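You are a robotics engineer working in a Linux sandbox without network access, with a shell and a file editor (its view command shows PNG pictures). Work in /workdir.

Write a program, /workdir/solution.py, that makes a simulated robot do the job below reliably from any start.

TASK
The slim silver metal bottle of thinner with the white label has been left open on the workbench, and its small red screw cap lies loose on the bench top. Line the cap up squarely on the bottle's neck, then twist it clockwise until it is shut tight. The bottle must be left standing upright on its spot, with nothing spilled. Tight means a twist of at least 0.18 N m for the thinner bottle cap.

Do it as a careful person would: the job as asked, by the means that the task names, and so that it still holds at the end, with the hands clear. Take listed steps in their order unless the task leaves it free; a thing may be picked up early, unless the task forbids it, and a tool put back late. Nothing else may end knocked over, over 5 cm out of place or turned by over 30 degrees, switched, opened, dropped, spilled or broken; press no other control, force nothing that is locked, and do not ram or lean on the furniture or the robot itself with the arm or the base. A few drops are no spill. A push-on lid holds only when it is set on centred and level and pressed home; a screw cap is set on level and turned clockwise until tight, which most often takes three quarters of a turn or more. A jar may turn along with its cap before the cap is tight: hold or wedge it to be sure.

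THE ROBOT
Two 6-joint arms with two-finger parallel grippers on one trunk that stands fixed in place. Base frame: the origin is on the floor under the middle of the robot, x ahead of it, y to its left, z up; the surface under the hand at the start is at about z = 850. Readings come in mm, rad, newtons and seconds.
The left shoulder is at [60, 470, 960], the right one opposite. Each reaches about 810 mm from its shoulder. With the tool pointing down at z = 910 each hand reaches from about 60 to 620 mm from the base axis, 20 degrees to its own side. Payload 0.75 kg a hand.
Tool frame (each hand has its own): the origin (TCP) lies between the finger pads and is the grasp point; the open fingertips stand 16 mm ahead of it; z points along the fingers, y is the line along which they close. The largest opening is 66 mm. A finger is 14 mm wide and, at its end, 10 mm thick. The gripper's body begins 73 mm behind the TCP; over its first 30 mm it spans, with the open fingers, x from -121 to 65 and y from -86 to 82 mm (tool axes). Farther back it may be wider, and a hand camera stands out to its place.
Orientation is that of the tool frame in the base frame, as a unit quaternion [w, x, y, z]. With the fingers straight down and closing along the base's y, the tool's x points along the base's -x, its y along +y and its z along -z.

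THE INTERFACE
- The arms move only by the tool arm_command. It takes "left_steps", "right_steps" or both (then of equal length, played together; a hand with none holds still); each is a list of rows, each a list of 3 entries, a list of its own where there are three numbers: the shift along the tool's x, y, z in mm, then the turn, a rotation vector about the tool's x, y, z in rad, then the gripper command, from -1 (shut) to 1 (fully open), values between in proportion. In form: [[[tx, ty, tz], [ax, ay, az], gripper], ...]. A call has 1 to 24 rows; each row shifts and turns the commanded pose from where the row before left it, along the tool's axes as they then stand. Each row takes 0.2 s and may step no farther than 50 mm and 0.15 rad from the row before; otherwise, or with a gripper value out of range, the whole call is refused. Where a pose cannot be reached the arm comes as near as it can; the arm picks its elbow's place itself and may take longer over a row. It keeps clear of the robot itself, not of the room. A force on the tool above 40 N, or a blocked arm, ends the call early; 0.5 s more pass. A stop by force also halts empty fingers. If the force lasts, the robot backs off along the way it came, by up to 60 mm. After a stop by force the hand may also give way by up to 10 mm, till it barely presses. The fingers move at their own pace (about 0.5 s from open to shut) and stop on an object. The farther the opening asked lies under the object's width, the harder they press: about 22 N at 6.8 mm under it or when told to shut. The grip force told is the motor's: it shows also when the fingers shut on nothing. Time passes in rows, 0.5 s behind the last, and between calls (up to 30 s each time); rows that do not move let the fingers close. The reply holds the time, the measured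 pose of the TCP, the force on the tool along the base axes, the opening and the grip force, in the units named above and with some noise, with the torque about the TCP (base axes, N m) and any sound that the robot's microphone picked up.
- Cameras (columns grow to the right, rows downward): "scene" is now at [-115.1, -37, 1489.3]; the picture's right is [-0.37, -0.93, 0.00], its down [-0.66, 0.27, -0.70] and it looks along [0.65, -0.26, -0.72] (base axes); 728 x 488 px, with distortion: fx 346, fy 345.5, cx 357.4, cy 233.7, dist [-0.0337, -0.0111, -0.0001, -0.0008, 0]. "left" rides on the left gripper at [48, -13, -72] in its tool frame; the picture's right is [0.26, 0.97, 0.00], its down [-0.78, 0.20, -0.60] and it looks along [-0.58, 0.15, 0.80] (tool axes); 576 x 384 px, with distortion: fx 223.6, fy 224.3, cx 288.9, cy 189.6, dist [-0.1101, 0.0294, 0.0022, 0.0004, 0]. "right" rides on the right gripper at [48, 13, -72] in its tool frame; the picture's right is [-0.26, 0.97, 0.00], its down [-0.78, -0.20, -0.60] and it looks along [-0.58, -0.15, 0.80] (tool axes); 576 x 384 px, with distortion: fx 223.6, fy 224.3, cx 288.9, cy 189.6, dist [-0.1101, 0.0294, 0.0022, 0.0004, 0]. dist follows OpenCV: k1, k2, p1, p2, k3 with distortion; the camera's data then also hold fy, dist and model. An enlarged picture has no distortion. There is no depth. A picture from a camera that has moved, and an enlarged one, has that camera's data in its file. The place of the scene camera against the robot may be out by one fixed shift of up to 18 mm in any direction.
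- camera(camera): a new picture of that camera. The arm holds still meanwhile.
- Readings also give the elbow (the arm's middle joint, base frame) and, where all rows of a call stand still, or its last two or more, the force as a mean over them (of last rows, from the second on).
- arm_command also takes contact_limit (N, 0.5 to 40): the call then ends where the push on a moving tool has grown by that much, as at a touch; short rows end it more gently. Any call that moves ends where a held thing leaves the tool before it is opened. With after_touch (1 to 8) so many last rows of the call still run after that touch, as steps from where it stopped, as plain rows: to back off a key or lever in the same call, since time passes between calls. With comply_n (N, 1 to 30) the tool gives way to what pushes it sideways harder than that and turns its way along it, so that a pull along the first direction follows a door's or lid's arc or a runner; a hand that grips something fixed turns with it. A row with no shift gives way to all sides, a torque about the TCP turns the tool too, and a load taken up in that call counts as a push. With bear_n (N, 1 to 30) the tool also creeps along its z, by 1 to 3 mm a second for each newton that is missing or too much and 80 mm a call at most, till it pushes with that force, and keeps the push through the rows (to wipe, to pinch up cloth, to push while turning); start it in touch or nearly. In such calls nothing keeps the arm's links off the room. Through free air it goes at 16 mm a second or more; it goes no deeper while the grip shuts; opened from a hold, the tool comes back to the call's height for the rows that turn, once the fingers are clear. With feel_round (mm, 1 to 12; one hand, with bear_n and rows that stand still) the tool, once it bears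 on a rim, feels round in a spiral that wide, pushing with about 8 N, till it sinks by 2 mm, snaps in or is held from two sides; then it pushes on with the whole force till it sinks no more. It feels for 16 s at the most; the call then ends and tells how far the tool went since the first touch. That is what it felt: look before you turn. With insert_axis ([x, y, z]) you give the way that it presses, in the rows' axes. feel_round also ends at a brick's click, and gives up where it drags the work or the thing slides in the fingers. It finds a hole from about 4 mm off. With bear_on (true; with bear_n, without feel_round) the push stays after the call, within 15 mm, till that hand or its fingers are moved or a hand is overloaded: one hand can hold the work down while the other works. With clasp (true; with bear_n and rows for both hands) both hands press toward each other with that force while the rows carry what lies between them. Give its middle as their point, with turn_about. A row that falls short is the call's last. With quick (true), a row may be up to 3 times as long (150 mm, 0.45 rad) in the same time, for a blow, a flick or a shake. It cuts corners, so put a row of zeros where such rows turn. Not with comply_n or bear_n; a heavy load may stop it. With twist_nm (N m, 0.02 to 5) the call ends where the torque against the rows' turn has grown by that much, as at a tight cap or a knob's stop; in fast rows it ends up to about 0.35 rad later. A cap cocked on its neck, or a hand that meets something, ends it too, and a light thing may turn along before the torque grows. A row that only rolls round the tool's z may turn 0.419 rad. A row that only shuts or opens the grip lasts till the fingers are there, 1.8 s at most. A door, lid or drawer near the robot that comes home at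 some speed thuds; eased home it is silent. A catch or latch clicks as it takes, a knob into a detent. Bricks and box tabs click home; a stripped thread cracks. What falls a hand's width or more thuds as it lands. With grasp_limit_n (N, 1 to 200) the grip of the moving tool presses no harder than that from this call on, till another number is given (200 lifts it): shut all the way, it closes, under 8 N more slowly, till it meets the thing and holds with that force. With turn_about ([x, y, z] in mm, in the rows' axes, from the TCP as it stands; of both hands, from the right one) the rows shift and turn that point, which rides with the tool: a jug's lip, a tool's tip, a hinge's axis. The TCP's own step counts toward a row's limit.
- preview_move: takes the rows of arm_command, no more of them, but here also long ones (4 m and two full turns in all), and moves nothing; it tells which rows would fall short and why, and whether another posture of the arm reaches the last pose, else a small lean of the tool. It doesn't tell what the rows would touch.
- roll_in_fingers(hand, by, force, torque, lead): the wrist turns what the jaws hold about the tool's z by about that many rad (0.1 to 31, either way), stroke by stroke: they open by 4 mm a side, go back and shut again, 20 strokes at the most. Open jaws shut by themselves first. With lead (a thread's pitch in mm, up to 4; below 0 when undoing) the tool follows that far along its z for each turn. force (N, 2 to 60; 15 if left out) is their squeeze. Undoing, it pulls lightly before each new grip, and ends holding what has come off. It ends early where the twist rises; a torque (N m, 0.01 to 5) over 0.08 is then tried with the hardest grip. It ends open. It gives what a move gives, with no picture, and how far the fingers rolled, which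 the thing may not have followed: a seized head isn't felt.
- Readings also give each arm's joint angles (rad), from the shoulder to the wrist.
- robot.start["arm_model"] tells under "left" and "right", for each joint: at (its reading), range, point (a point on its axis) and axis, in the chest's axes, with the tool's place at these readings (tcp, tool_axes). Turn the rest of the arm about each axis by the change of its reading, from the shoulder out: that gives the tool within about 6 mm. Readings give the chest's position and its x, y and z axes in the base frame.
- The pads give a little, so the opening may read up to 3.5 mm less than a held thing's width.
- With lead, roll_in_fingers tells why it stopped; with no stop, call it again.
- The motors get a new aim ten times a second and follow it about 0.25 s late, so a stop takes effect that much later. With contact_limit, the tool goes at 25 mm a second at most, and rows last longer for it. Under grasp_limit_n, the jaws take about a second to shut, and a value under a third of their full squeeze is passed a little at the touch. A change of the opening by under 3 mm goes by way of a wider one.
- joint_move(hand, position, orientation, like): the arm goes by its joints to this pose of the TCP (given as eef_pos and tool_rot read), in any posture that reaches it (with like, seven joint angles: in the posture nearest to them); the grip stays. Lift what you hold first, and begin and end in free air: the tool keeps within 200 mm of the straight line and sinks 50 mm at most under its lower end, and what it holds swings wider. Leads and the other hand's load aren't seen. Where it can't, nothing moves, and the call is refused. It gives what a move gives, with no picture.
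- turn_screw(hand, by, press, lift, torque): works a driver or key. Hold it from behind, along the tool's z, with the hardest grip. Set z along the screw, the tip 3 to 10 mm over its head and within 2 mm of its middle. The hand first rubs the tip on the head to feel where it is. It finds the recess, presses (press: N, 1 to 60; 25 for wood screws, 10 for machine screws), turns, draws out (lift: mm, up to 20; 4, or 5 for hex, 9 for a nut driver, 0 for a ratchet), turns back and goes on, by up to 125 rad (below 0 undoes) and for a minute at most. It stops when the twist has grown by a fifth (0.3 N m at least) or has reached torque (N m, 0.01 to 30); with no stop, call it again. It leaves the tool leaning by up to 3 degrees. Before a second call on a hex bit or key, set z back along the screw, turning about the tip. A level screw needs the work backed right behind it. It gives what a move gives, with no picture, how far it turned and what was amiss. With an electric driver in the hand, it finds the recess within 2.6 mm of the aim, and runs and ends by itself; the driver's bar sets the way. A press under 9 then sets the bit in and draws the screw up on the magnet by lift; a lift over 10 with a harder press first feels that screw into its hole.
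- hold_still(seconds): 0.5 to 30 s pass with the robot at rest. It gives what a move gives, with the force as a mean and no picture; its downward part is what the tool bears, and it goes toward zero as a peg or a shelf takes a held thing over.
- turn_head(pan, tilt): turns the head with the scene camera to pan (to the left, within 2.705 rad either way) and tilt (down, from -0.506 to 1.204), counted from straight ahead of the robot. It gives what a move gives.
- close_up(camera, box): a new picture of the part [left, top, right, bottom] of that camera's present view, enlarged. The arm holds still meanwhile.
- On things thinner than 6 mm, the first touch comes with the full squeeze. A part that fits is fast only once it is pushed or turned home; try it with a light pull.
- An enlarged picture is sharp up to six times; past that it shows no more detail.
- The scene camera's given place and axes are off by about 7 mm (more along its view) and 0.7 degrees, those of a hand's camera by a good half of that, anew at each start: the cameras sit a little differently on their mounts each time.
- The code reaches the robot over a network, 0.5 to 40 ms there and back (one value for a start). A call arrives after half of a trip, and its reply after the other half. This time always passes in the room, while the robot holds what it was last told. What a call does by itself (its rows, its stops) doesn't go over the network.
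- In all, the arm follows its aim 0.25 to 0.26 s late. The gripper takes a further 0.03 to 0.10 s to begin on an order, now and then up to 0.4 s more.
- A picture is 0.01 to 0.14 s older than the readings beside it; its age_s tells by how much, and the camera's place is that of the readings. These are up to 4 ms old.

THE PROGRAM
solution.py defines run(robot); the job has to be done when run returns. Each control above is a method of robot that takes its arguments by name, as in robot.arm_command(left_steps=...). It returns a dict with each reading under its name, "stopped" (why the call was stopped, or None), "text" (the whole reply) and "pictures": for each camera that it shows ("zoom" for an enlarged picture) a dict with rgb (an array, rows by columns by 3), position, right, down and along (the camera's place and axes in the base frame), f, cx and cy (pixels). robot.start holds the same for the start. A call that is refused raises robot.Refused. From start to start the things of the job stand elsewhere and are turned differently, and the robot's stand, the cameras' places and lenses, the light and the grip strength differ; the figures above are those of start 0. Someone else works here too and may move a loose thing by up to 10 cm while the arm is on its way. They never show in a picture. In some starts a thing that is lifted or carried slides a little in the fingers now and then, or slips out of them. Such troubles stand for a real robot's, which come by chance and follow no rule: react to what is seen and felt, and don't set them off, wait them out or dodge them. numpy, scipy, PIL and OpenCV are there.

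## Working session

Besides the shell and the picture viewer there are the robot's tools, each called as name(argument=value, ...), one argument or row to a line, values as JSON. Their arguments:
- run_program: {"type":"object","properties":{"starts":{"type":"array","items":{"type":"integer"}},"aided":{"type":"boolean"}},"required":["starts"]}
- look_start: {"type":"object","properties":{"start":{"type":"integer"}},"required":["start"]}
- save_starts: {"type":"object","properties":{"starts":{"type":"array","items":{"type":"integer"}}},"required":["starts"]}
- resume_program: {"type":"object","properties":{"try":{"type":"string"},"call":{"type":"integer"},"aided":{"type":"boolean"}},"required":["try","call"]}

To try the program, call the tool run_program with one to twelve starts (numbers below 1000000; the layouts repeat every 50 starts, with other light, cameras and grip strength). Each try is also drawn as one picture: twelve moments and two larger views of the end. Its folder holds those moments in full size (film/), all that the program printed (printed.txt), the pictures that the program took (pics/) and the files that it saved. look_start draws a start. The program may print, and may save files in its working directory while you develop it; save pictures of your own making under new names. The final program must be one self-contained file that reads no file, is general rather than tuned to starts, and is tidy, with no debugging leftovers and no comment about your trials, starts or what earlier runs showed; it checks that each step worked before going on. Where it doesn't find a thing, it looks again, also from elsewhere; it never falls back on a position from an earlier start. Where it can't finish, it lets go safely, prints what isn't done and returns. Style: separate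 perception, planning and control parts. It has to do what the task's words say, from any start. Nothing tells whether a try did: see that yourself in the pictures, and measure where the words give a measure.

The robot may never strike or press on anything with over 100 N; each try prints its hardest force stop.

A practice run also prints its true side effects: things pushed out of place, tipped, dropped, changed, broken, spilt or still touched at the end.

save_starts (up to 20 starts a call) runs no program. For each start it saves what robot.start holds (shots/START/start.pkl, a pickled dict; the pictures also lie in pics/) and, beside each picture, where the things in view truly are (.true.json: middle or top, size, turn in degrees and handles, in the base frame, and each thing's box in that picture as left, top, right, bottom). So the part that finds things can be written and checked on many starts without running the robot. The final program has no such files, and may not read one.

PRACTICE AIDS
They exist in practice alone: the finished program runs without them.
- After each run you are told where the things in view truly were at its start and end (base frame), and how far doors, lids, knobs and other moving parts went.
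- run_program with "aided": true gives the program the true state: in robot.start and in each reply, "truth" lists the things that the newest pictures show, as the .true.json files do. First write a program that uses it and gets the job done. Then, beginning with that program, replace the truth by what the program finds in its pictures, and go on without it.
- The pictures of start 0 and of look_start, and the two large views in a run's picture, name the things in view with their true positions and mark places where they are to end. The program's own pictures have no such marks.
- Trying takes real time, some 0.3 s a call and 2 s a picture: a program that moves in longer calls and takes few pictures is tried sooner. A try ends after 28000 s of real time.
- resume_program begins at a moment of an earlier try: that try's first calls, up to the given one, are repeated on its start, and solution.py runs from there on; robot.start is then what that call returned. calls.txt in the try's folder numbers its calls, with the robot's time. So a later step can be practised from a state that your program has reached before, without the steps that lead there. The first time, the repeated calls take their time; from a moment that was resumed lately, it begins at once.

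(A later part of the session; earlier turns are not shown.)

```bash
cd /workdir; cat src/10_geometry.py src/20_view.py src/25_fit.py
```

```text
import functools

import cv2
import numpy as np
from scipy import ndimage, optimize
from scipy.spatial.transform import Rotation

UP = np.array([0.0, 0.0, 1.0])
DOWNWARD = np.diag([-1.0, 1.0, -1.0])


def first(results):
    """The first result that is not None, or None."""
    return next((result for result in results if result is not None), None)


def unit(v):
    v = np.asarray(v, float)
    return v / np.linalg.norm(v, axis=-1, keepdims=True)


def rot(vector):
    return Rotation.from_rotvec(vector).as_matrix()


def rotvec(matrix):
    return Rotation.from_matrix(matrix).as_rotvec()


def swing(a, b):
    """The smallest rotation that takes direction a to direction b."""
    axis = np.cross(unit(a), unit(b))
    return rot(axis / max(np.linalg.norm(axis), 1e-12) * angle(a, b))


def angle(a, b):
    return float(np.arctan2(np.linalg.norm(np.cross(a, b)), np.dot(a, b)))


class Pose:
    """A rigid transform: position p in mm and axes R as columns."""

    def __init__(self, p, R):
        self.p, self.R = np.array(p, float), np.array(R, float)

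    def __matmul__(self, other):
        return Pose(self.p + self.R @ other.p, self.R @ other.R)

    def inverse(self):
        return Pose(-self.R.T @ self.p, self.R.T)

    def apply(self, points):
        return np.asarray(points, float) @ self.R.T + self.p

    def shifted(self, by):
        return Pose(self.p + by, self.R)

    def toward(self, other, part):
        return Pose(self.p + part * (other.p - self.p), self.R @ rot(part * rotvec(self.R.T @ other.R)))

    def way_to(self, other, shift, turn):
        """Poses along the straight way to the other, at most shift mm and turn rad apart."""
        step = self.inverse() @ other
        count = int(max(np.linalg.norm(step.p) / shift, np.linalg.norm(rotvec(step.R)) / turn)) + 1
        return [self.toward(other, k / count) for k in range(1, count + 1)]


def upright(point):
    return Pose(point, np.eye(3))


def flat_distance(a, b):
    return float(np.hypot(*(np.asarray(a)[:2] - np.asarray(b)[:2])))


class Chain:
    """Kinematics of one arm, from the model that the robot gives."""

    JOINTS = [0, 1, 3, 4, 5, 6]

    def __init__(self, start, side):
        model = start["arm_model"][side]
        chest = np.array(start["chest position"], float)
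        self.at = np.array(model["at"])[self.JOINTS]
        self.points = np.array(model["point"])[self.JOINTS] + chest
        self.axes = unit(np.array(model["axis"])[self.JOINTS])
        self.limits = np.array(model["range"])[self.JOINTS]
        self.tool = Pose(model["tcp"] + chest, rot(rotvec(np.array(model["tool_axes"]).T)))
        self.shoulder = self.points[1]

    def forward(self, q):
        """The tool's pose and the Jacobian at joint angles q."""
        frame, axes, points = Pose(np.zeros(3), np.eye(3)), [], []
        for axis, point, R in zip(self.axes, self.points, rot(self.axes * (q - self.at)[:, None])):
            axes.append(frame.R @ axis)
            points.append(frame.apply(point))
            frame = frame @ Pose(point - R @ point, R)
        tool = frame @ self.tool
        return tool, np.vstack([np.cross(axes, tool.p - np.array(points)).T, np.array(axes).T])

    def inverse(self, pose, seed):
        """The joint angles nearest to seed that bring the tool to pose."""
        q = np.array(seed, float)
        weight = np.array([1, 1, 1, 200, 200, 200.0])
        for _ in range(60):
            tool, J = self.forward(q)
            error = weight * np.r_[pose.p - tool.p, rotvec(pose.R @ tool.R.T)]
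            J = weight[:, None] * J
            step = np.linalg.solve(J.T @ J + 4.0 * np.eye(6), J.T @ error)
            q += step * min(1.0, 0.3 / max(np.abs(step).max(), 1e-9))
            if np.abs(step).max() < 1e-5:
                break
        return q

    def heading(self, point):
        """The direction from the shoulder to a point, as an angle about the vertical."""
        return float(np.arctan2(point[1] - self.shoulder[1], point[0] - self.shoulder[0]))

    def posture(self, pose):
        """Joint angles for a pose, with the elbow up and the forearm not rolled."""
        heading, sense = self.heading(pose.p), np.sign(self.axes[0, 2])
        roll = sense * (heading + np.pi / 2 - np.arctan2(pose.R[1, 1], pose.R[0, 1]))
        wrist = [0.0, -0.8 - 2.0 * pose.R[2, 2], (roll + np.pi) % (2 * np.pi) - np.pi]
        return self.inverse(pose, [*self.inverse(pose, [sense * heading, 0.2, 1.8, *wrist])[:3], *wrist])

    def reaches(self, pose):
        """Whether the pose is in easy reach: no joint at its end, and the elbow still bent."""
        q = self.posture(pose)
        inside = ((q > self.limits[:, 0] + 0.1) & (q < self.limits[:, 1] - 0.1)).all() and q[2] > 0.4
        return bool(inside and np.linalg.norm(self.forward(q)[0].p - pose.p) < 1.0)


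def sample(image, pixels):
    grid = pixels.reshape(len(pixels), -1, 2).astype(np.float32)
    values = cv2.remap(image, grid, None, cv2.INTER_LINEAR, borderMode=cv2.BORDER_REPLICATE)
    return values.reshape(pixels.shape[:-1] + (-1,))


class View:
    """A picture with its camera."""

    def __init__(self, picture):
        self.rgb = np.asarray(picture["rgb"])
        axes = np.stack([picture["right"], picture["down"], picture["along"]], 1)
        self.pose = Pose(picture["position"], rot(rotvec(axes)))
        self.focal = np.array([picture["f"], picture.get("fy", picture["f"])], float)
        self.centre = np.array([picture["cx"], picture["cy"]], float)
        self.dist = np.array(picture.get("dist", np.zeros(5)), float)
        self.size = np.array(self.rgb.shape[1::-1])
        self.tones = np.log(self.rgb.astype(np.float32) + 40)
        self.free = np.pad(np.ones(self.size[::-1] - 6, np.float32), 3)
        self._fields = {}

    def edges(self):
        """Each pixel's edge direction, as a doubled angle. Its length is near 1 on a sharp edge and near 0 elsewhere."""
        smooth = cv2.GaussianBlur(self.tones, (0, 0), 1.0)
        gx, gy = (cv2.Sobel(smooth, cv2.CV_32F, *order) / 8 for order in ((1, 0), (0, 1)))
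        xx, xy, yy = (gx * gx).sum(2), (gx * gy).sum(2), (gy * gy).sum(2)
        slope, phi = np.sqrt(xx + yy), 0.5 * np.arctan2(2 * xy, xx - yy)
        pixels, across = np.dstack(np.indices(slope.shape)[::-1]), 3 * np.dstack([np.cos(phi), np.sin(phi)])
        beside = sample(slope, pixels + across) + sample(slope, pixels - across)
        sharpness = np.clip(2 - beside / (slope[..., None] + 1e-4), 0, 1)
        return np.dstack([xx - yy, 2 * xy]) / (xx + yy + 0.02 ** 2)[..., None] * sharpness

    def agreement(self, pixels, normals, blur):
        """How well the picture's edges run along the given ones, from -1 to 1."""
        if blur not in self._fields:
            self._fields[blur] = cv2.GaussianBlur(self.edges, (0, 0), blur)
        found, nx, ny = sample(self._fields[blur], pixels), normals[..., 0], normals[..., 1]
        return found[..., 0] * (nx * nx - ny * ny) + found[..., 1] * 2 * nx * ny

    def _distort(self, xy):
        k1, k2, p1, p2, k3 = self.dist
        x, y = xy[..., 0], xy[..., 1]
        r2 = np.minimum(x * x + y * y, 4.0)
        gain = 1 + r2 * (k1 + r2 * (k2 + r2 * k3))
        return np.stack([x * gain + 2 * p1 * x * y + p2 * (r2 + 2 * x * x),
                         y * gain + p1 * (r2 + 2 * y * y) + 2 * p2 * x * y], -1)

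    def project(self, points):
        """Pixels of points in the base frame."""
        local = (np.asarray(points, float) - self.pose.p) @ self.pose.R
        return self._distort(local[..., :2] / np.maximum(local[..., 2:], 1e-3)) * self.focal + self.centre

    def shows(self, pixels):
        """Whether these pixels lie in the part of the picture that is not blocked."""
        return sample(self.free, pixels)[..., 0] > 0.99

    def block(self, points):
        """Leave out the part of the picture that a convex body with these corners covers."""
        hull = cv2.convexHull(np.clip(self.project(points), -9000, 9000).round().astype(np.int32))
        cv2.fillConvexPoly(self.free, hull, 0.0)

    def rays(self, pixels):
        """Directions in the base frame of these pixels."""
        seen = (np.asarray(pixels, float) - self.centre) / self.focal
        xy = seen.copy()
        for _ in range(20):
            xy += seen - self._distort(xy)
        return unit(np.concatenate([xy, np.ones_like(xy[..., :1])], -1) @ self.pose.R.T)

    def on_plane(self, pixels, z):
        """Where these pixels lie on a level plane."""
        rays = self.rays(pixels)
        return self.pose.p + rays * (z - self.pose.p[2]) / np.minimum(rays[..., 2:], -1e-3)

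    def box_around(self, point, radius):
        """A box for a close-up that holds a ball about the point."""
        middle = self.project(point)
        ball = point + radius * np.vstack([self.pose.R.T[:2], -self.pose.R.T[:2]])
        reach = np.abs(self.project(ball) - middle).max(0)
        aspect = self.size / self.size[1]
        half = np.clip((reach / aspect).max(), self.size[1] / 12, self.size[1] / 2) * aspect
        middle = np.clip(middle, half, self.size - half)
        return [int(round(v)) for v in (*(middle - half), *(middle + half))]


CHANCE = 0.25


def circle(radius, z, spacing):
    phi = np.linspace(0, 2 * np.pi, int(2 * np.pi * radius / spacing), endpoint=False)
    outward = np.stack([np.cos(phi), np.sin(phi), 0 * phi], 1)
    return radius * outward + z * UP, np.cross(UP, outward) * spacing


def line(a, b, spacing):
    way = np.subtract(b, a)
    count = max(1, int(np.linalg.norm(way) / spacing))
    return a + (np.arange(count)[:, None] + 0.5) / count * way, np.tile(way / count, (count, 1))


def joined(parts):
    return tuple(map(np.vstack, zip(*parts)))


class Shape:
    """A thing's edges, as points and the steps between them."""

    def __init__(self, parts=()):
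        self.parts = list(parts)

    def outline(self, eye):
        """The edges that show from the eye."""
        return joined(self.parts)

    def marks(self, view, pose):
        """What else in the picture speaks for a pose, in pixels of edge."""
        return 0.0

    def rivals(self, view, pose):
        """Rows of poses that are easily taken for this one."""
        return []


class Lathe(Shape):
    """A solid of revolution about z. The profile runs as (radius, z) from the foot to the top."""

    def __init__(self, profile, spacing, parts=()):
        super().__init__(parts)
        self.profile, self.spacing = np.array(profile, float), spacing
        self.radius = self.profile[:, 0].max()
        run = unit(np.diff(self.profile, axis=0))
        self.normals = np.vstack([[0, -1], np.stack([run[:, 1], -run[:, 0]], 1), [0, 1]])

    def hides(self, points, eye):
        """Whether the solid lies between the eye and each point."""
        r, z = self.profile.T
        ways = np.linspace(1.0, np.sqrt(np.ptp(z) + self.radius), 24)[:, None] ** 2
        samples = points[:, None] + unit(eye - points)[:, None] * ways
        inside = np.hypot(samples[..., 0], samples[..., 1]) < np.interp(samples[..., 2], z, r) - 0.3
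        return (inside & (samples[..., 2] > z[0] + 0.3) & (samples[..., 2] < z[-1] - 0.3)).any(1)

    def outline(self, eye):
        away, bearing = max(np.hypot(eye[0], eye[1]), 1e-6), np.arctan2(eye[1], eye[0])
        parts = list(self.parts)
        for k, (r, z) in enumerate(self.profile):
            points, steps = circle(r, z, self.spacing)
            below, above = [nr * (points[:, :2] @ eye[:2] / r - r) + nz * (eye[2] - z) > 0
                            for nr, nz in self.normals[k:k + 2]]
            parts.append((points[below != above], steps[below != above]))
        for (r0, z0), (r1, z1), (nr, nz) in zip(self.profile, self.profile[1:], self.normals[1:]):
            cosine = (nr * r0 + nz * (z0 - eye[2])) / (nr * away)
            for phi in bearing + np.arccos(cosine) * np.array([-1, 1]) if abs(cosine) < 1 else ():
                ends = [[r * np.cos(phi), r * np.sin(phi), z] for r, z in ((r0, z0), (r1, z1))]
                parts.append(line(*ends, self.spacing))
        points, steps = joined(parts)
        shown = ~self.hides(points, eye)
        return points[shown], steps[shown]


class Cup(Lathe):
    """A solid of revolution that is open at its foot, and hollow up to a floor given as (radius, z)."""

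    def __init__(self, profile, spacing, floor):
        super().__init__(profile, spacing)
        self.rim, self.floor = circle(*self.profile[0], spacing), circle(*floor, spacing)

    def outline(self, eye):
        (radius, foot), points = self.profile[0], self.floor[0]
        if eye[2] >= foot:
            return super().outline(eye)
        through = points + (eye - points) * (foot - points[:, 2:]) / (eye[2] - points[:, 2:])
        inside = np.hypot(through[:, 0], through[:, 1]) < radius - 0.5
        near = self.rim[0][:, :2] @ eye[:2] > radius ** 2
        return joined([super().outline(eye), [part[inside] for part in self.floor], [part[near] for part in self.rim]])


def drawn(view, points, steps):
    """Pixels, normals and lengths in the picture of edge points."""
    pixels = view.project(points)
    along = (view.project(points + 0.05 * steps) - pixels) / 0.05 + 1e-9
    return pixels, unit(along)[..., ::-1] * [1, -1], np.linalg.norm(along, axis=-1)


def nearest_edges(view, pixels, normals, reach):
    """How far along each normal the best edge lies, and its contrast."""
    offsets = np.arange(-reach - 3, reach + 3.01, 0.5)
    along = (normals[:, ::-1] * [1, -1])[:, None, None] * np.arange(-2, 2.1)[:, None]
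    strip = pixels[:, None, None] + normals[:, None, None] * offsets[:, None, None] + along
    profile = sample(view.tones, strip).mean(2)
    slope = np.linalg.norm(ndimage.gaussian_filter1d(profile, 1.6, axis=1, order=1, mode="nearest"), axis=2) * 2
    peak = (slope[:, 1:-1] >= slope[:, :-2]) & (slope[:, 1:-1] > slope[:, 2:]) & (np.abs(offsets[1:-1]) <= reach)
    merit = np.sqrt(slope[:, 1:-1]) * peak * np.exp(-(offsets[1:-1] / reach) ** 2)
    best, rows = merit.argmax(1) + 1, np.arange(len(pixels))
    before, top, after = (slope[rows, best + k] for k in (-1, 0, 1))
    fine = np.clip(0.5 * (before - after) / np.minimum(before - 2 * top + after, -1e-6), -1, 1)
    return offsets[best] + 0.5 * fine, top * peak.any(1)


class Guess:
    """A pose that is good to about shift mm and turn rad."""

    def __init__(self, pose, shift, turn):
        self.pose, self.spread = pose, np.r_[np.broadcast_to(shift, 3), np.broadcast_to(turn, 3)]

    def drift(self, pose):
        return np.r_[pose.p - self.pose.p, rotvec(pose.R @ self.pose.R.T)]


class Fit:
    """A shape's pose, fitted to the edges of a picture from a start.

    support tells how well the outline, which is length pixels long, agrees with the picture; merit ranks rival fits.
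    """

    def __init__(self, view, shape, guess, start, reaches=(5, 3, 2, 2)):
        self.view, self.shape, self.pose = view, shape, start
        self.support, self.length, self.merit = 0.0, 0.0, -np.inf
        points, pixels, normals, lengths = self._outline()
        for reach in reaches:
            if len(points) < 12:
                return
            moved = view.project(points[:, None] + 0.05 * np.eye(3)) - pixels[:, None]
            slope = (moved * normals[:, None]).sum(2) / 0.05
            J = np.hstack([slope, np.cross(points - self.pose.p, slope)])
            offset, contrast = nearest_edges(view, pixels, normals, reach)
            trust, step = np.minimum(lengths / 3, 1) * contrast ** 2 / (contrast ** 2 + 0.02 ** 2), np.zeros(6)
            pull = guess.drift(self.pose) / guess.spread ** 2
            for scale in np.array([1.0, 0.6, 0.4, 0.3, 0.3]) * reach:
                weight = trust / (1 + ((offset - J @ step) / scale) ** 2) ** 2 / (1 + scale ** 2)
                step = np.linalg.solve(J.T @ (J * weight[:, None]) + np.diag(guess.spread ** -2),
                                       J.T @ (weight * offset) - pull)
            self.pose = Pose(self.pose.p + step[:3], rot(step[3:]) @ self.pose.R)
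            points, pixels, normals, lengths = self._outline()
        if len(points) >= 12:
            self.support = float(np.average(view.agreement(pixels, normals, 0.6), weights=lengths))
            self.length = float(lengths.sum())
            self.merit = ((self.support - CHANCE) * self.length + shape.marks(view, self.pose)
                          - 2 * ((guess.drift(self.pose) / guess.spread) ** 2).sum())

    def _outline(self):
        points, steps = self.shape.outline(self.pose.inverse().apply(self.view.pose.p))
        points = self.pose.apply(points)
        pixels, normals, lengths = drawn(self.view, points, steps @ self.pose.R.T)
        return [values[self.view.shows(pixels)] for values in (points, pixels, normals, lengths)]


def best_of(fits):
    return max(fits, key=lambda fit: fit.merit)


class Template:
    """A few outline points of a shape, to try many poses near one pose quickly."""

    def __init__(self, view, shape, pose, count=80):
        points, steps = (part @ pose.R.T for part in shape.outline(pose.inverse().apply(view.pose.p)))
        pixels, normals, lengths = drawn(view, pose.p + points, steps)
        run = np.cumsum(np.minimum(lengths, 8) * np.where(view.shows(pixels), 1.0, 0.3))
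        even = np.searchsorted(run, np.linspace(0, run[-1], count + 2)[1:-1])
        self.view, self.pose, self.points, self.normals = view, pose, points[even], normals[even]

    def moved(self, move):
        return Pose(self.pose.p + move[:3], rot(move[3:]) @ self.pose.R)

    def pixels(self, moves):
        return self.view.project(self.points @ rot(-moves[:, 3:]) + (self.pose.p + moves[:, :3])[:, None])

    def scores(self, moves, blur):
        pixels = self.pixels(moves)
        return (self.view.agreement(pixels, self.normals, blur) * self.view.shows(pixels)).mean(1)

    def best(self, moves, blur, count, apart=2.5):
        """The best of these moves (shift and turn), whose outlines lie so many pixels apart."""
        scores = np.concatenate([self.scores(part, blur) for part in np.array_split(moves, len(moves) // 400 + 1)])
        moves = moves[np.argsort(-scores)[:1000]]
        pixels = self.pixels(moves)
        across, shown = np.einsum("mpk,pk->mp", pixels, self.normals), self.view.shows(pixels)
        rest, chosen = np.arange(len(moves)), []
        while len(rest) and len(chosen) < count:
            chosen.append(rest[0])
            rest = rest[np.abs(across[rest] - across[rest[0]]) @ shown[rest[0]] > apart * shown[rest[0]].sum()]
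        return moves[chosen]


def search(view, shape, guess, hints=()):
    """The best fit of a shape near a guess. Hints are further poses to start from."""
    template, random = Template(view, shape, guess.pose), np.random.default_rng(0)
    moves = random.normal(size=(int(2000 + 600 * guess.spread[:3].max()), 6)) * guess.spread
    for blur, count, scatter in ((4.0, 60, 0.25), (2.5, 30, 0.1)):
        moves = np.repeat(template.best(moves, blur, count), 40, 0)
        moves += random.normal(size=moves.shape) * guess.spread * scatter
    fits = [Fit(view, shape, guess, template.moved(move)) for move in template.best(moves, 1.5, 6)]
    fits += [Fit(view, shape, guess, start, (12, 8, 5, 3, 2, 2)) for start in (guess.pose, *hints)]
    for _ in range(2):
        best = best_of(fits)
        template = Template(view, shape, best.pose)
        for shifts in shape.rivals(view, best.pose):
            moves = template.best(np.hstack([shifts, 0 * shifts]), 2.5, 2)
            fits += [Fit(view, shape, guess, template.moved(move), (8, 5, 3, 2, 2)) for move in moves]
        if best_of(fits).merit < best.merit + 10:
            break
    return best_of(fits)
```

```bash
cd /workdir; cat src/30_models.py src/33_find.py src/40_control.py
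```

```text
BENCH_Z = 850.0
BOTTLE_AREA = np.array([[170.0, -330.0], [650.0, 330.0]])
CAP_AREA = np.array([[170.0, -330.0], [800.0, 1100.0]])
FULL_OPENING = 66.0
TIP_Z = 16.0
BOTTLE_HEIGHT = 140.0
CAP_RADIUS, CAP_HEIGHT, SKIRT_DEPTH = 16.45, 12.0, 25.0


class Bottle(Lathe):
    """The bottle up to its neck, with a top of its own. Its origin is the middle of its mouth."""

    BODY = [(28.4, -BOTTLE_HEIGHT), (30, -138.4), (30, -40), (14.1, -15)]
    LABEL_Z, LABEL_HALF_ANGLE = (-55.5, -120.0), 1.18

    def __init__(self, top, parts=()):
        super().__init__(self.BODY + top, 1.0, parts)
        x, y = self.radius * np.cos(self.LABEL_HALF_ANGLE), self.radius * np.sin(self.LABEL_HALF_ANGLE)
        rims = joined(circle(self.radius, z, 2.5) for z in self.LABEL_Z)
        sides = [line(*(np.array([x, side, z]) for z in self.LABEL_Z), 4.0) for side in (-y, y)]
        self.label = joined([[part[rims[0][:, 0] > x] for part in rims], *sides])

    def marks(self, view, pose):
        """The edges of the label, whichever way it faces."""
        turns = rot(np.arange(0, 2 * np.pi, 0.03)[:, None] * UP) @ pose.R.T
        points, steps, outward = (part @ turns for part in (*self.label, unit(self.label[0] * [1, 1, 0])))
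        pixels, normals, lengths = drawn(view, points + pose.p, steps)
        facing = (unit(view.pose.p - pose.p - points) * outward).sum(-1) > 0.25
        return ((view.agreement(pixels, normals, 0.6) - CHANCE) * lengths * facing * view.shows(pixels)).sum(1).max()

    def rivals(self, view, pose):
        """Shifts that widen the outline to one side: the label's edge passes for the side of a farther bottle."""
        to_eye = view.pose.p - pose.apply([0, 0, -25])
        side = unit(np.cross(pose.R[:, 2], to_eye)) * self.radius
        by, rise = (grid.reshape(-1, 1) for grid in np.meshgrid(np.arange(3.0, 45.0, 0.7), np.linspace(-0.4, 0.4, 13)))
        return [by * (unit(to_eye + way) + rise * UP) for way in (-side, side)]


BOTTLE = Bottle([(14.1, 0)], [circle(13.0, 0.0, 0.6)])
CLOSED_BOTTLE = Bottle([(14.1, -13), (CAP_RADIUS, -12.9), (CAP_RADIUS, 11), (15.5, 12)])

# The cap's origin is the middle of its top. Its thin skirt does not show while it lies top up on the bench.
CAP = Cup([(CAP_RADIUS, -SKIRT_DEPTH), (CAP_RADIUS, -1), (15.5, 0)], 0.6, floor=(15.8, -11))
LYING_CAP = Lathe([(CAP_RADIUS, -CAP_HEIGHT), (CAP_RADIUS, -1), (15.5, 0)], 0.6)


def is_top_up(cap):
    return cap.R[2, 2] > 0.7


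def is_on_rim(cap):
    return abs(cap.R[2, 2]) < 0.7


def cap_shape(cap):
    """How the cap looks where it rests."""
    return LYING_CAP if is_top_up(cap) and cap.p[2] < BENCH_Z + BOTTLE_HEIGHT / 2 else CAP


def footing(cap):
    """The place on which the cap rests, with z pointing up from it."""
    axis = cap.R[:, 2]
    up = unit(UP - axis * axis[2]) if is_on_rim(cap) else axis * np.sign(axis[2])
    return Pose(cap.p - axis * CAP_HEIGHT / 2 - up * (CAP_RADIUS if is_on_rim(cap) else CAP_HEIGHT / 2), swing(UP, up))


def levelled(cap):
    """The cap's pose as it must be on the level bench."""
    base = footing(cap)
    return upright([*base.p[:2], BENCH_Z]) @ base.inverse() @ cap


def finger_edges(opening):
    """The edges of both fingertips that a hand's camera sees against the background, in the tool frame."""
    parts = []
    for side in (-1, 1):
        near, far = (np.array([x, side * opening / 2, TIP_Z]) for x in (8.5, -1.1))
        back = near + [0, side * 1.74, 0]
        far_way, back_way = np.array([-0.345, side * 0.091, -1]), np.array([0.203, side * 0.425, -1])
        parts += [line(near + 0.12 * (far - near), near + 0.88 * (far - near), 0.7),
                  line(far + far_way, far + 28 * far_way, 0.7), line(back + back_way, back + 22 * back_way, 0.7)]
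    return Shape(parts)


def finger_hull(opening, side, margin=1.0):
    """Corners of a convex body that holds one finger, in the tool frame."""
    return np.array([[x, side * (opening / 2 + out), TIP_Z - back] for back in (-margin, 15, 35, 55)
                     for x in (-1.1 - 0.345 * back - margin, 8.5 + 0.203 * back + margin)
                     for out in (0.091 * back - margin, 1.74 + 0.425 * back + margin)])


def cap_hull(margin=1.0):
    """Corners of a convex body that holds the cap with its skirt."""
    return np.vstack([circle(CAP_RADIUS + margin, z, 3.0)[0] for z in (margin, -SKIRT_DEPTH - margin)])


def redness(view):
    """How much redder than most of the picture each pixel is."""
    red, green, blue = cv2.GaussianBlur(view.rgb.astype(np.float32), (0, 0), 0.8).transpose(2, 0, 1)
    share = (red - np.maximum(green, blue)) / (red + green + 30)
    return share - np.median(share)


def red_spots(view, floor):
    """The places just over a level floor at which the picture is red over about the size of the cap."""
    red, found = redness(view) * view.free, []
    for level in (0.11, 0.17, 0.25):
        _, _, stats, _ = cv2.connectedComponentsWithStats((red > level).astype(np.uint8))
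        corners, extents = stats[1:, :2], stats[1:, 2:4]
        spots = view.on_plane(corners + (extents - 1) / 2, floor + 0.75 * CAP_HEIGHT)
        sizes = extents * ((spots - view.pose.p) @ view.pose.R[:, 2:]) / (2 * CAP_RADIUS * view.focal)
        whole = (corners > 5) & (corners + extents < view.size - 5)
        on_bench = (spots[:, :2] > CAP_AREA[0]) & (spots[:, :2] < CAP_AREA[1])
        found += [spot for spot in spots[((sizes > 0.5) & (sizes < 2.2) & whole & on_bench).all(1)]
                  if all(flat_distance(spot, other) > CAP_RADIUS for other in found)]
    return found


def cap_at(view, spot, floor, axes):
    """A guess for a cap with these axes that rests on a level floor and shows at a spot."""
    cap = Pose(spot, axes)
    cap = cap.shifted(UP * (floor - footing(cap).p[2]))
    middle = cap.apply(UP * cap_shape(cap).profile[0, 1] / 2)
    cap = cap.shifted(view.on_plane(view.project(spot), middle[2]) - middle)
    return Guess(cap, 6.0, (0.04, 0.04, 0.25 if is_on_rim(cap) else 0.04))


def right_way_round(view, cap):
    """A cap on its rim with its ends told apart: its top is evenly lit, and its hollow end is not."""
    ends = cap, cap @ Pose([0, 0, -SKIRT_DEPTH], DOWNWARD)
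    averted, facing = sorted(ends, key=lambda end: end.R[:, 2] @ (view.pose.p - end.p))
    face = view.project(facing.apply(np.vstack([circle(radius, 0, 2.0)[0] for radius in (4, 8, 12)])))
    return facing if sample(view.tones, face).std(0).mean() < 0.11 else averted


def find_cap(view, spot):
    """The pose of the cap if it is what a slanted close-up shows at a spot of the bench, else None."""
    on_rim = [rot(UP * heading) @ rot([0, np.pi / 2, 0]) for heading in np.arange(8) * np.pi / 4]
    guesses = [cap_at(view, spot, BENCH_Z, axes) for axes in (np.eye(3), DOWNWARD, *on_rim)]
    fits = [search(view, cap_shape(guess.pose), guess) for guess in guesses]
    fit = max(fits, key=lambda fit: (fit.support - 0.5) * fit.length)
    if fit.support <= 0.63:
        return None
    return levelled(right_way_round(view, fit.pose) if is_on_rim(fit.pose) else fit.pose)


def shows_cap_on_neck(view, bottle):
    """Whether the picture is red where the near side of a cap on the bottle's neck would be."""
    side = np.vstack([circle(CAP_RADIUS, z, 2.0)[0] for z in (2, 5, 8)])
    near = unit(side[:, :2]) @ unit(bottle.inverse().apply(view.pose.p)[:2]) > 0.4
    return np.mean(sample(redness(view), view.project(bottle.apply(side[near]))) > 0.1) > 0.3


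def find_bottle(view, shape):
    """The pose of the bottle that stands on the bench, or None."""
    cell, peaks = 60.0, []
    moves = np.array([[x, y, 0, 0, 0, 0] for x in np.arange(-30.0, 30, 3) for y in np.arange(-30.0, 30, 3)])
    for x in np.arange(*BOTTLE_AREA[:, 0], cell):
        for y in np.arange(*BOTTLE_AREA[:, 1], cell):
            template = Template(view, shape, upright([x + cell / 2, y + cell / 2, BENCH_Z + BOTTLE_HEIGHT]))
            scores = template.scores(moves, 2.0)
            peaks.append((scores.max(), template.moved(moves[scores.argmax()])))
    peaks.sort(key=lambda peak: -peak[0])
    fit = best_of(search(view, shape, Guess(pose, 4.0, 0.015)) for _, pose in peaks[:3])
    middle = view.on_plane(view.project(fit.pose.apply([0, 0, -BOTTLE_HEIGHT / 2])), BENCH_Z + BOTTLE_HEIGHT / 2)
    return upright(middle + UP * BOTTLE_HEIGHT / 2) if fit.support > 0.38 else None


def track(view, shape, guesses, least, hints=()):
    """The pose of a thing that should be near one of the guesses, or None if the picture does not show it there."""
    fit = best_of(search(view, shape, guess, hints) for guess in guesses)
    return fit.pose if fit.support >= least else None


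class Failure(Exception):
    """A step that did not work."""


class Rig:
    """The robot with its latest readings."""

    def __init__(self, robot):
        self.robot, self.state = robot, dict(robot.start)
        self.left, self.right = Arm(self, "left"), Arm(self, "right")

    def call(self, name, **arguments):
        try:
            reply = getattr(self.robot, name)(**arguments)
        except self.robot.Refused as refusal:
            raise Failure(f"{name} was refused: {refusal}") from refusal
        self.state.update(reply)
        return reply


class Arm:
    """One arm. Its joints sag and stick, so every command leads the wanted angles."""

    FRICTION = np.array([1.5, 15.0, 6.0, 1.0, 2.0, 2.0]) * 1e-3
    SMALLEST = np.array([1.0, 2.5, 2.0, 2.0, 2.0, 3.0]) * 1e-3

    def __init__(self, rig, side):
        self.rig, self.side = rig, side
        self.chain = Chain(rig.state, side)
        self.aim, self.grip = self.pose, 1.0
        self.sag, self.friction = np.array([0, -4e-3, -2e-3, 0, 0, 0]), self.FRICTION.copy()

    def reading(self, name):
        return np.array(self.rig.state[f"{self.side}_{name}"], float)

    @property
    def pose(self):
        w, x, y, z = self.reading("tool_rot")
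        return Pose(self.reading("eef_pos"), Rotation.from_quat([x, y, z, w]).as_matrix())

    @property
    def opening(self):
        return float(self.reading("gripper_width"))

    @property
    def roll(self):
        return float(self.reading("joint angles")[-1])

    def joints(self):
        return self.chain.inverse(self.pose, self.reading("joint angles")[Chain.JOINTS])

    def holds(self, width):
        """Whether the fingers are shut on a thing that wide."""
        return self.grip < 0 and width - 5 < self.opening < width + 3

    def play(self, poses):
        """Command these poses, one a row."""
        poses = self.aim.way_to(poses[0], 45.0, 0.14) + poses[1:]
        for begin in range(0, len(poses), 24):
            batch = poses[begin:begin + 24]
            steps = [before.inverse() @ pose for before, pose in zip([self.aim] + batch, batch)]
            rows = [[step.p.round(4).tolist(), rotvec(step.R).round(6).tolist(), self.grip] for step in steps]
            reply = self.rig.call("arm_command", **{f"{self.side}_steps": rows})
            self.aim = batch[-1]
            if reply["stopped"] or "approached as far as" in reply["text"]:
                self.aim = self.pose
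                raise Failure(f"the {self.side} arm fell short: {reply['stopped'] or 'out of reach'}")

    def follow(self, path, learn=True):
        """Go through these poses, one a row. In free air, learn the leads from what is left over."""
        q, poses = self.joints(), []
        for pose in path:
            wanted = self.chain.inverse(pose, q)
            way = np.sign(wanted - q) * (np.abs(wanted - q) * len(path) > self.SMALLEST)
            poses.append(self.chain.forward(wanted + self.sag + way * self.friction)[0])
            q = wanted
        self.play(poses)
        if learn:
            left_over = np.clip(q - self.joints(), -0.02, 0.02)
            self.sag += 0.45 * left_over * np.maximum(np.abs(way), self.FRICTION < 3e-3)
            self.friction = np.clip(self.friction + 0.3 * way * left_over, 0.5 * self.FRICTION, 1.5 * self.FRICTION)

    def move(self, target, step=25.0, learn=True):
        """Go along a straight line, with rows of at most step mm."""
        self.follow(self.pose.way_to(target, step, 0.1), learn)

    def is_at(self, target, within):
        """Whether the readings lie within the given bounds, along the target's axes."""
        miss = target.inverse() @ self.pose
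        return bool((np.abs(miss.p) <= within).all() and np.linalg.norm(rotvec(miss.R)) <= 0.012 * np.max(within))

    def settle(self, target, within, step=15.0, tries=12):
        """Go to the target and correct till the readings are within the given bounds."""
        for _ in range(tries):
            if self.is_at(target, within):
                return
            self.move(target, step)
        if not self.is_at(target, 3 * np.asarray(within)):
            raise Failure(f"the {self.side} arm does not settle")

    def lower(self, target):
        """Go down to the target, and past it if need be, till what the hand holds rests on something."""
        for depth in range(-4, 30, 4):
            before, goal = self.pose.p[2], target.shifted(-UP * depth)
            self.move(goal, step=4.0, learn=False)
            if self.pose.p[2] - goal.p[2] > 5 and before - self.pose.p[2] < 1.5:
                break
        self.relax()

    def roll_to(self, roll):
        """Turn the last joint alone."""
        begin, by = self.pose, roll - self.roll
        turns = np.linspace(0, by, int(abs(by) / 0.11) + 2)[1:]
        self.follow([Pose(begin.p, begin.R @ rot(-UP * turn)) for turn in turns])

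    def relax(self):
        """Take the lead out of the joints, so that they rest where they are."""
        self.follow([self.pose], learn=False)

    def swing_to(self, target):
        """A long move by the joints, in free air."""
        x, y, z, w = Rotation.from_matrix(target.R).as_quat()
        reply = self.rig.call("joint_move", hand=self.side, position=target.p.tolist(), orientation=[w, x, y, z],
                              like=np.insert(self.chain.posture(target), 2, 0.0).tolist())
        self.aim = self.pose if reply["stopped"] else target
        if reply["stopped"]:
            raise Failure(f"the {self.side} arm fell short: {reply['stopped']}")

    def open(self):
        self.grip = 1.0
        self.play([self.aim] * 2)

    def shut(self):
        self.relax()
        self.grip = -1.0
        self.play([self.aim] * 2)


class Eye:
    """A camera of the robot."""

    def __init__(self, rig, name):
        self.rig, self.name = rig, name

    def picture(self):
        return View(self.rig.call("camera", camera=self.name)["pictures"][self.name])

    def corrected(self, view):
        return view

    def look(self):
        return self.corrected(self.picture())

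    def look_closely(self, point, radius, whole=None):
        box = (whole or self.look()).box_around(point, radius)
        return self.corrected(View(self.rig.call("close_up", camera=self.name, box=box)["pictures"]["zoom"]))

    def red_close_ups(self, near, floor=BENCH_Z, within=np.inf):
        """The red spots over a level floor, the nearest first, each with a close-up."""
        whole = self.look()
        for spot in sorted(red_spots(whole, floor), key=lambda spot: flat_distance(spot, near)):
            if flat_distance(spot, near) < within:
                yield self.look_closely(spot, 40, whole), spot

    def look_for_cap(self, near, within=np.inf):
        """The pose of the cap on the bench, or None."""
        return first(find_cap(*seen) for seen in self.red_close_ups(near, within=within))


class Head(Eye):
    """The scene camera, whose place is shifted to agree with what a hand finds."""

    def __init__(self, rig):
        super().__init__(rig, "scene")
        self.shift = np.zeros(3)

    def turn(self, pan, tilt):
        self.rig.call("turn_head", pan=pan, tilt=tilt)

    def corrected(self, view):
        view.pose = view.pose.shifted(self.shift)
        return view


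class HandEye(Eye):
    """A hand's camera, whose place on the hand is measured against the open fingertips."""

    def __init__(self, arm):
        super().__init__(arm.rig, arm.side)
        self.arm, self.correction, self.support = arm, upright(np.zeros(3)), 0.0

    def calibrate(self):
        view, tool = self.picture(), self.arm.pose
        fit = search(view, finger_edges(self.arm.opening), Guess(tool, 4.5, 0.005))
        if fit.support > self.support:
            self.correction, self.support = view.pose.inverse() @ tool @ fit.pose.inverse() @ view.pose, fit.support

    def corrected(self, view):
        view.pose = view.pose @ self.correction
        for side in (-1, 1):
            view.block(self.arm.pose.apply(finger_hull(self.arm.opening, side)))
        return view
```

```bash
cd /workdir; cat build.sh src/90_rec.py dev/inject.py dev/inject2.py dev/tools.py dev/ed.py; ls runs | tail -8
```

```text
#!/bin/bash
# usage: build.sh experiment.py  -> development build with recorder
cd /workdir; cat src/[1-4]*.py "$@" src/90_rec.py > solution.py; python3 -m py_compile solution.py


import pickle, traceback, sys, time, functools
np.set_printoptions(precision=1, suppress=True, linewidth=200)
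LOG = []
import builtins
TRACE = open('trace.txt', 'w')
def print(*a):
    builtins.print(*a, file=TRACE, flush=True)
    if not str(a[0]).startswith((' ', '[')): builtins.print(*a)
STACK = []
TRUTH = {}
FITS = []
def now(): 
    return next((e['reply']['t'] for e in LOG[::-1] if 't' in e['reply']), 0)
def notes(s): return ' | '.join(l for l in s['text'].split('\n') if l and not l.startswith(('stops so far','t:','left_','right_','chest','head','left joints','right joints')))
class Recorder:
    def __init__(self, robot):
        self._r = robot; self.start = robot.start; self.Refused = robot.Refused
        LOG.append(dict(tag='start', name='start', args={}, reply=robot.start))
    def __getattr__(self, name):
        f = getattr(self._r, name)
        def g(**kw):
            r = dict(f(**kw))
            keep = dict(r)
            if keep.get('pictures'):
                keep['pictures'] = {k: dict(v, rgb=cv2.imencode('.png', np.asarray(v['rgb']))[1]) for k, v in keep['pictures'].items()}
            LOG.append(dict(tag='/'.join(STACK), name=name, args=kw, reply=keep))
            if name in ('arm_command', 'joint_move') and notes(r): print('     [%d] note:' % (len(LOG) - 1), notes(r)[:260])
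            for t in [t for t in r.pop('truth', None) or [] if t['name'] in ('thinner bottle', 'thinner bottle cap') or ('tilt' in t and 'yaw' in t and 'centre' in t and 'rib' not in t['name'])]:
                old = TRUTH.get(t['name'])
                if old is None or np.abs(np.subtract(old['centre'], t['centre'])).max() > 2.5 or abs(old['tilt'] - t['tilt']) > 2:
                    if old is not None or 'thinner' in t['name']: print('     [%d] truth %s %s tilt %s yaw %s' % (len(LOG) - 1, t['name'], t['centre'], t['tilt'], t['yaw']))
                    TRUTH[t['name']] = t
            return r
        return g
def traced(cls, name, loud):
    f = getattr(cls, name)
    @functools.wraps(f)
    def g(self, *a, **k):
        STACK.append(name); n = len(LOG)
        if loud: print('[%d t=%.0f] %s' % (n, now(), '/'.join(STACK)))
        try: return f(self, *a, **k)
        finally:
            STACK.pop()
            if name == 'settle' and len(LOG) - n > 6: print('     settle', self.side, len(LOG) - n, 'calls, miss', (a[0].inverse() @ self.pose).p, 'within', a[1])
            if name == 'lower': print('     lower', len(LOG) - n, 'calls, rests', (self.pose.p - a[0].p))
            if name == 'shut': print('     shut', self.side, self.opening, self.reading('grip_force'))
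            if name == 'calibrate': print('     calibrate', self.arm.side, '%.2f' % self.support, self.correction.p, 1000 * rotvec(self.correction.R))
            if name == 'see_held' and self.held: print('     held', self.held.p, np.degrees(self.held.R[:2, 2]))
            if name == 'twist':
                es = [e['reply'] for e in LOG[n:]]
                print('     twist', ' '.join('%.2f:%.2f/%.2f' % (START_ROLL - r['left_joint angles'][-1], r['left_wrist_torque'][2], -r['right_wrist_torque'][2]) for r in es))
    setattr(cls, name, g)
for cls, loud, quiet in ((Job, 'hold_bottle fetch_cap close_bottle return_bottle check_result recover let_go', 'prepare survey_cap survey_bottle'),
                         (BottleHand, 'look_down_at take carry set_down withdraw', 'hover travel grip see'),
                         (CapHand, 'look_along spot_cap pick bring tip_over wait_at put_down seat close_in take_on_neck twist lift_off park', 'see_held sits_level go'),
                         (Arm, '', 'settle lower shut open'), (HandEye, '', 'calibrate')):
    for n in loud.split(): traced(cls, n, True)
    for n in quiet.split(): traced(cls, n, False)
NAMES = {id(v): k for k, v in list(globals().items()) if isinstance(v, Shape)}
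_track, _find_cap, _find_bottle = track, find_cap, find_bottle
def support_of(view, shape, pose): return Fit(view, shape, Guess(pose, 1, 1), pose, ())
def track(view, shape, GS, least, hints=()):
    G = GS[0]; f = best_of(_search(view, shape, g, hints) for g in GS); p = f.pose; guess = G.pose; shift = G.spread[:3]; turn = G.spread[3:]
    print('     [%d] %s sup %.2f merit %.0f p %s tilt %s d %s' % (len(LOG) - 1, NAMES[id(shape)], f.support, f.merit, p.p, np.degrees(p.R[:2, 2]), p.p - guess.p))
    LOG[-1].setdefault('fits', []).append(dict(shape=NAMES[id(shape)], cam=(view.pose.p, view.pose.R), free=cv2.imencode('.png', view.free.astype(np.uint8))[1], guess=(guess.p, guess.R), shift=shift, turn=turn, pose=(p.p, p.R), support=f.support))
    return p if f.support >= least else None
def keep(view, shape, f):
    LOG[-1].setdefault('fits', []).append(dict(shape=NAMES[id(shape)], cam=(view.pose.p, view.pose.R), free=cv2.imencode('.png', view.free.astype(np.uint8))[1], pose=(f.pose.p, f.pose.R), support=f.support))
def find_bottle(view, shape):
    p = _find_bottle(view, shape); SEEN.clear()
    print('     [%d] find %s' % (len(LOG) - 1, NAMES[id(shape)]), p and '%s sup %.2f' % (p.p, support_of(view, shape, p).support))
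    if p: keep(view, shape, support_of(view, shape, p))
    return p
_search, SEEN = search, []
def search(*a):
    SEEN.append(_search(*a)); return SEEN[-1]
def find_cap(view, spot):
    SEEN.clear(); p = _find_cap(view, spot); F = list(SEEN); SEEN.clear(); key = lambda fit: (fit.support - 0.5) * fit.length; f = max(F, key=key)
    rim = max(F[2:], key=key); other = max([g for g in F[2:] if g.pose.R[:, 2] @ rim.pose.R[:, 2] < 0], key=key)
    print('     [%d] find cap at %s: %s p %s axis %s | up, down, rim, other rim:' % (len(LOG) - 1, spot, p is not None, f.pose.p, f.pose.R[:, 2].round(2).tolist()), ' '.join('%.2f/%.0f' % (g.support, key(g)) for g in (F[0], F[1], rim, other)))
    keep(view, f.shape, f)
    return p
_run = run
def run(robot):
    t0 = time.time()
    try:
        start = dict(robot.start); start.pop('truth', None)
        rec = Recorder(robot); rec.start = start
        _run(rec)
    except Exception:
        print('CRASH', ' | '.join(l.strip() for l in traceback.format_exc().splitlines()[-6:]))
        builtins.print(traceback.format_exc(), file=TRACE, flush=True)
    finally:
        print('calls', len(LOG), 'MB', __import__('resource').getrusage(0).ru_maxrss >> 10, 'sim %.0f real %.0f cpu %.0f' % (now(), time.time() - t0, time.process_time()))
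        pickle.dump(LOG, open('log.pkl', 'wb'))


import zlib
_play, DROP = Arm.play, dict(n=0, k=None)
def play(self, poses):
    _play(self, poses)
    if DROP['k'] is None: DROP['k'] = 1 + zlib.crc32(str(self.rig.robot.start['left_eef_pos']).encode()) % 9
    if self.side == 'left' and 'seat' in STACK:
        DROP['n'] += 1
        if DROP['n'] == DROP['k']:
            self.grip = 0.4; _play(self, [self.aim] * 2); self.grip = -1.0; _play(self, [self.aim] * 3)
            raise Failure('INJECTED DROP %d' % DROP['k'])
Arm.play = play


KEYS = {31: [1.047, 0.243, 0.0, 1.129], 35: [1.047, 0.248, 0.0, 1.122], 39: [1.049, 0.265, 0.0, 1.096], 40: [1.061, 0.368, 0.0, 0.944], 43: [1.044, 0.23, 0.0, 1.014], 46: [0.867, 0.086, 0.0, 1.346], 48: [1.063, 0.379, 0.0, 0.927], 49: [0.866, 0.059, 0.0, 1.374]}
CASES = {31: 'scan stroke', 35: 'liftoff', 39: 'stroke', 40: 'stroke', 43: 'liftoff', 46: 'scan2 lean_far', 48: 'stroke liftoff', 49: 'liftoff'}
_init = Job.__init__
def init(self, robot):
    global END_ROLL, cap_grips
    _init(self, robot)
    s = min(KEYS, key=lambda s: np.abs(np.subtract(KEYS[s], robot.start['left_joint angles'][:4])).sum()); case = CASES[s].split(); print('CASE', s, case)
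    if 'scan' in case or 'scan2' in case:
        f = self.capper.likely_necks; self.capper.likely_necks = lambda place: f(place + ([0, 20, 0] if 'scan' in case else [-50, -45, 0]))
    if 'stroke' in case: END_ROLL = -0.5
    if 'liftoff' in case:
        g, n = self.capper.sits_level, []
        self.capper.sits_level = lambda: (n.append(1), g() and len(n) != 1)[1]
    only = dict(lean_out=(START_ROLL, 0.25), lean_in=(0.0, -0.3), lean_far=(0.0, -0.6), roll0=(0.0, 0.0))
    for k in only:
        if k in case:
            h, grip = cap_grips, only[k]
            cap_grips = lambda chain, cap: [grip] if is_top_up(cap) and cap.p[1] < 200 else h(chain, cap)
    if 'moved' in case:
        def fake(f, by):
            n = []
            return lambda: (n.append(1), f().shifted(np.array(by) * (len(n) == 1)))[1]
        self.survey_bottle, self.survey_cap = fake(self.survey_bottle, [70, -70, 0]), fake(self.survey_cap, [-40, 90, 0])
Job.__init__ = init
import pickle, glob, sys, json
for f in sorted(glob.glob('/workdir/src/[1-4]*.py')): exec(compile(open(f).read(),f,'exec'))
np.set_printoptions(precision=2, suppress=True, linewidth=200)
def load(run):
    L=pickle.load(open(f'/workdir/runs/{run}/log.pkl','rb')); st={}
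    for e in L:
        st=dict(st,**e['reply']); e['state']=st
    return L
def view_of(e,k=None):
    p=dict(list(e['reply']['pictures'].values())[0])
    if np.asarray(p['rgb']).ndim<3: p['rgb']=cv2.imdecode(p['rgb'],1)
    v=View(p); v.e=e; v.tag=e['tag']; v.cam=e['args'].get('camera')
    if k is not None:
        f=e['fits'][k]; v.pose=Pose(*f['cam']); v.free=cv2.imdecode(f['free'],0).astype(np.float32)
    return v
def pics(L,*tags):
    out=[]
    for e in L:
        if e['name'] in('camera','close_up') and (not tags or e['tag'] in tags):
            v=View(list(e['reply']['pictures'].values())[0]); v.e=e; v.tag=e['tag']; v.cam=e['args']['camera']; out.append(v)
    return out
def tr(e,name):
    for t in e['state'].get('truth',[]):
        if t['name']==name: return t
def tool(e,side):
    s=e['state']; w,x,y,z=s[side+'_tool_rot']; return Pose(s[side+'_eef_pos'],Rotation.from_quat([x,y,z,w]).as_matrix())
def sheet(ims,name,cols=3,w=576,labels=None):
    h=w*2//3; o=[]
    for i,im in enumerate(ims):
        im=cv2.resize(np.ascontiguousarray(im[:,:,::-1]),(w,h),interpolation=cv2.INTER_AREA)
        if labels: cv2.putText(im,str(labels[i]),(4,16),0,0.5,(255,0,255),1,cv2.LINE_AA)
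        o.append(im)
    while len(o)%cols: o.append(np.zeros_like(o[0]))
    cv2.imwrite(f'/workdir/view/{name}.jpg',np.vstack([np.hstack(o[i:i+cols]) for i in range(0,len(o),cols)]),[1,92])
def overlay(v,shape,pose,col=(0,255,0),im=None,k=2):
    if im is None: im=cv2.resize((v.rgb*(0.75+0.25*v.free[...,None])).astype(np.uint8),None,fx=k,fy=k,interpolation=cv2.INTER_CUBIC)
    P,T=shape.outline(pose.inverse().apply(v.pose.p)); px,n,l=drawn(v,pose.apply(P),T@pose.R.T); l=l*v.shows(px)
    for u in px[l>0]: cv2.circle(im,tuple(np.round(((u+.5)*k-.5)*16).astype(int)),20,col,-1,cv2.LINE_AA,4)
    return im
def in_tool(v,T):
    v.pose=T.inverse()@v.pose; return v
I=Pose(np.zeros(3),np.eye(3))
def mount_of(start,h):
    v=in_tool(View(start['pictures'][h]),tool({'state':start},h))
    f=search(v,finger_edges(66),I,3.5,0.005)
    return f.pose.inverse()@v.pose,f.support
def leads(L,side,lo=0,hi=999):
    ch=Chain(L[0]['reply'],side); aim=tool(L[0],side); q0=None
    for i,e in enumerate(L):
        if e['name']=='joint_move' and e['args']['hand']==side:
            w,x,y,z=e['args']['orientation']; aim=Pose(e['args']['position'],Rotation.from_quat([x,y,z,w]).as_matrix())
        elif side+'_steps' in e['args']:
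            for p,w,g in e['args'][side+'_steps']: aim=aim@Pose(p,rot(w))
        else: continue
        if e['reply']['stopped']: aim=tool(e,side)
        seed=np.array(e['state'][side+'_joint angles'])[Chain.JOINTS]; q=ch.inverse(tool(e,side),seed); qc=ch.inverse(aim,seed)
        if lo<=i<=hi and q0 is not None: print(i,e['tag'],'moved',np.round(1000*(q-q0)).astype(int),'lead',np.round(1000*(qc-q)).astype(int),e['state'][side+'_ft_force'])
        q0=q
def corr_of(start,h):
    v=View(start['pictures'][h]); T=tool({'state':start},h)
    f=search(v,finger_edges(start[h+'_gripper_width']),T,3.5,0.005)
    return v.pose.inverse()@T@f.pose.inverse()@v.pose
def hand_pics(L,h,*tags):
    c=corr_of(L[0]['reply'],h); vs=[v for v in pics(L,*tags) if v.cam==h]
    for v in vs: v.pose=v.pose@c; v.tool=tool(v.e,h); v.opening=v.e['state'][h+'_gripper_width']; [v.block(v.tool.apply(finger_hull(v.opening,s))) for s in (-1,1)]
    return vs
def upright(p): return Pose(p,np.eye(3))
def fs(f): return 'sup %.2f len %d p %s tilt %s'%(f.support,f.length,f.pose.p,np.degrees(f.pose.R[:2,2]))
def sub(p,*pairs):
    s=open(p).read()
    for a,b in pairs:
        assert s.count(a)==1,(p,a,s.count(a))
        s=s.replace(a,b)
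    open(p,'w').write(s)
def between(p,a,b):
    s=open(p).read(); i=s.index(a); return s[i:s.index(b,i)] if b else s[i:]
028_start43
028_start46
028_start48
028_start49
029_start31
029_start35
029_start40
029_start48
```

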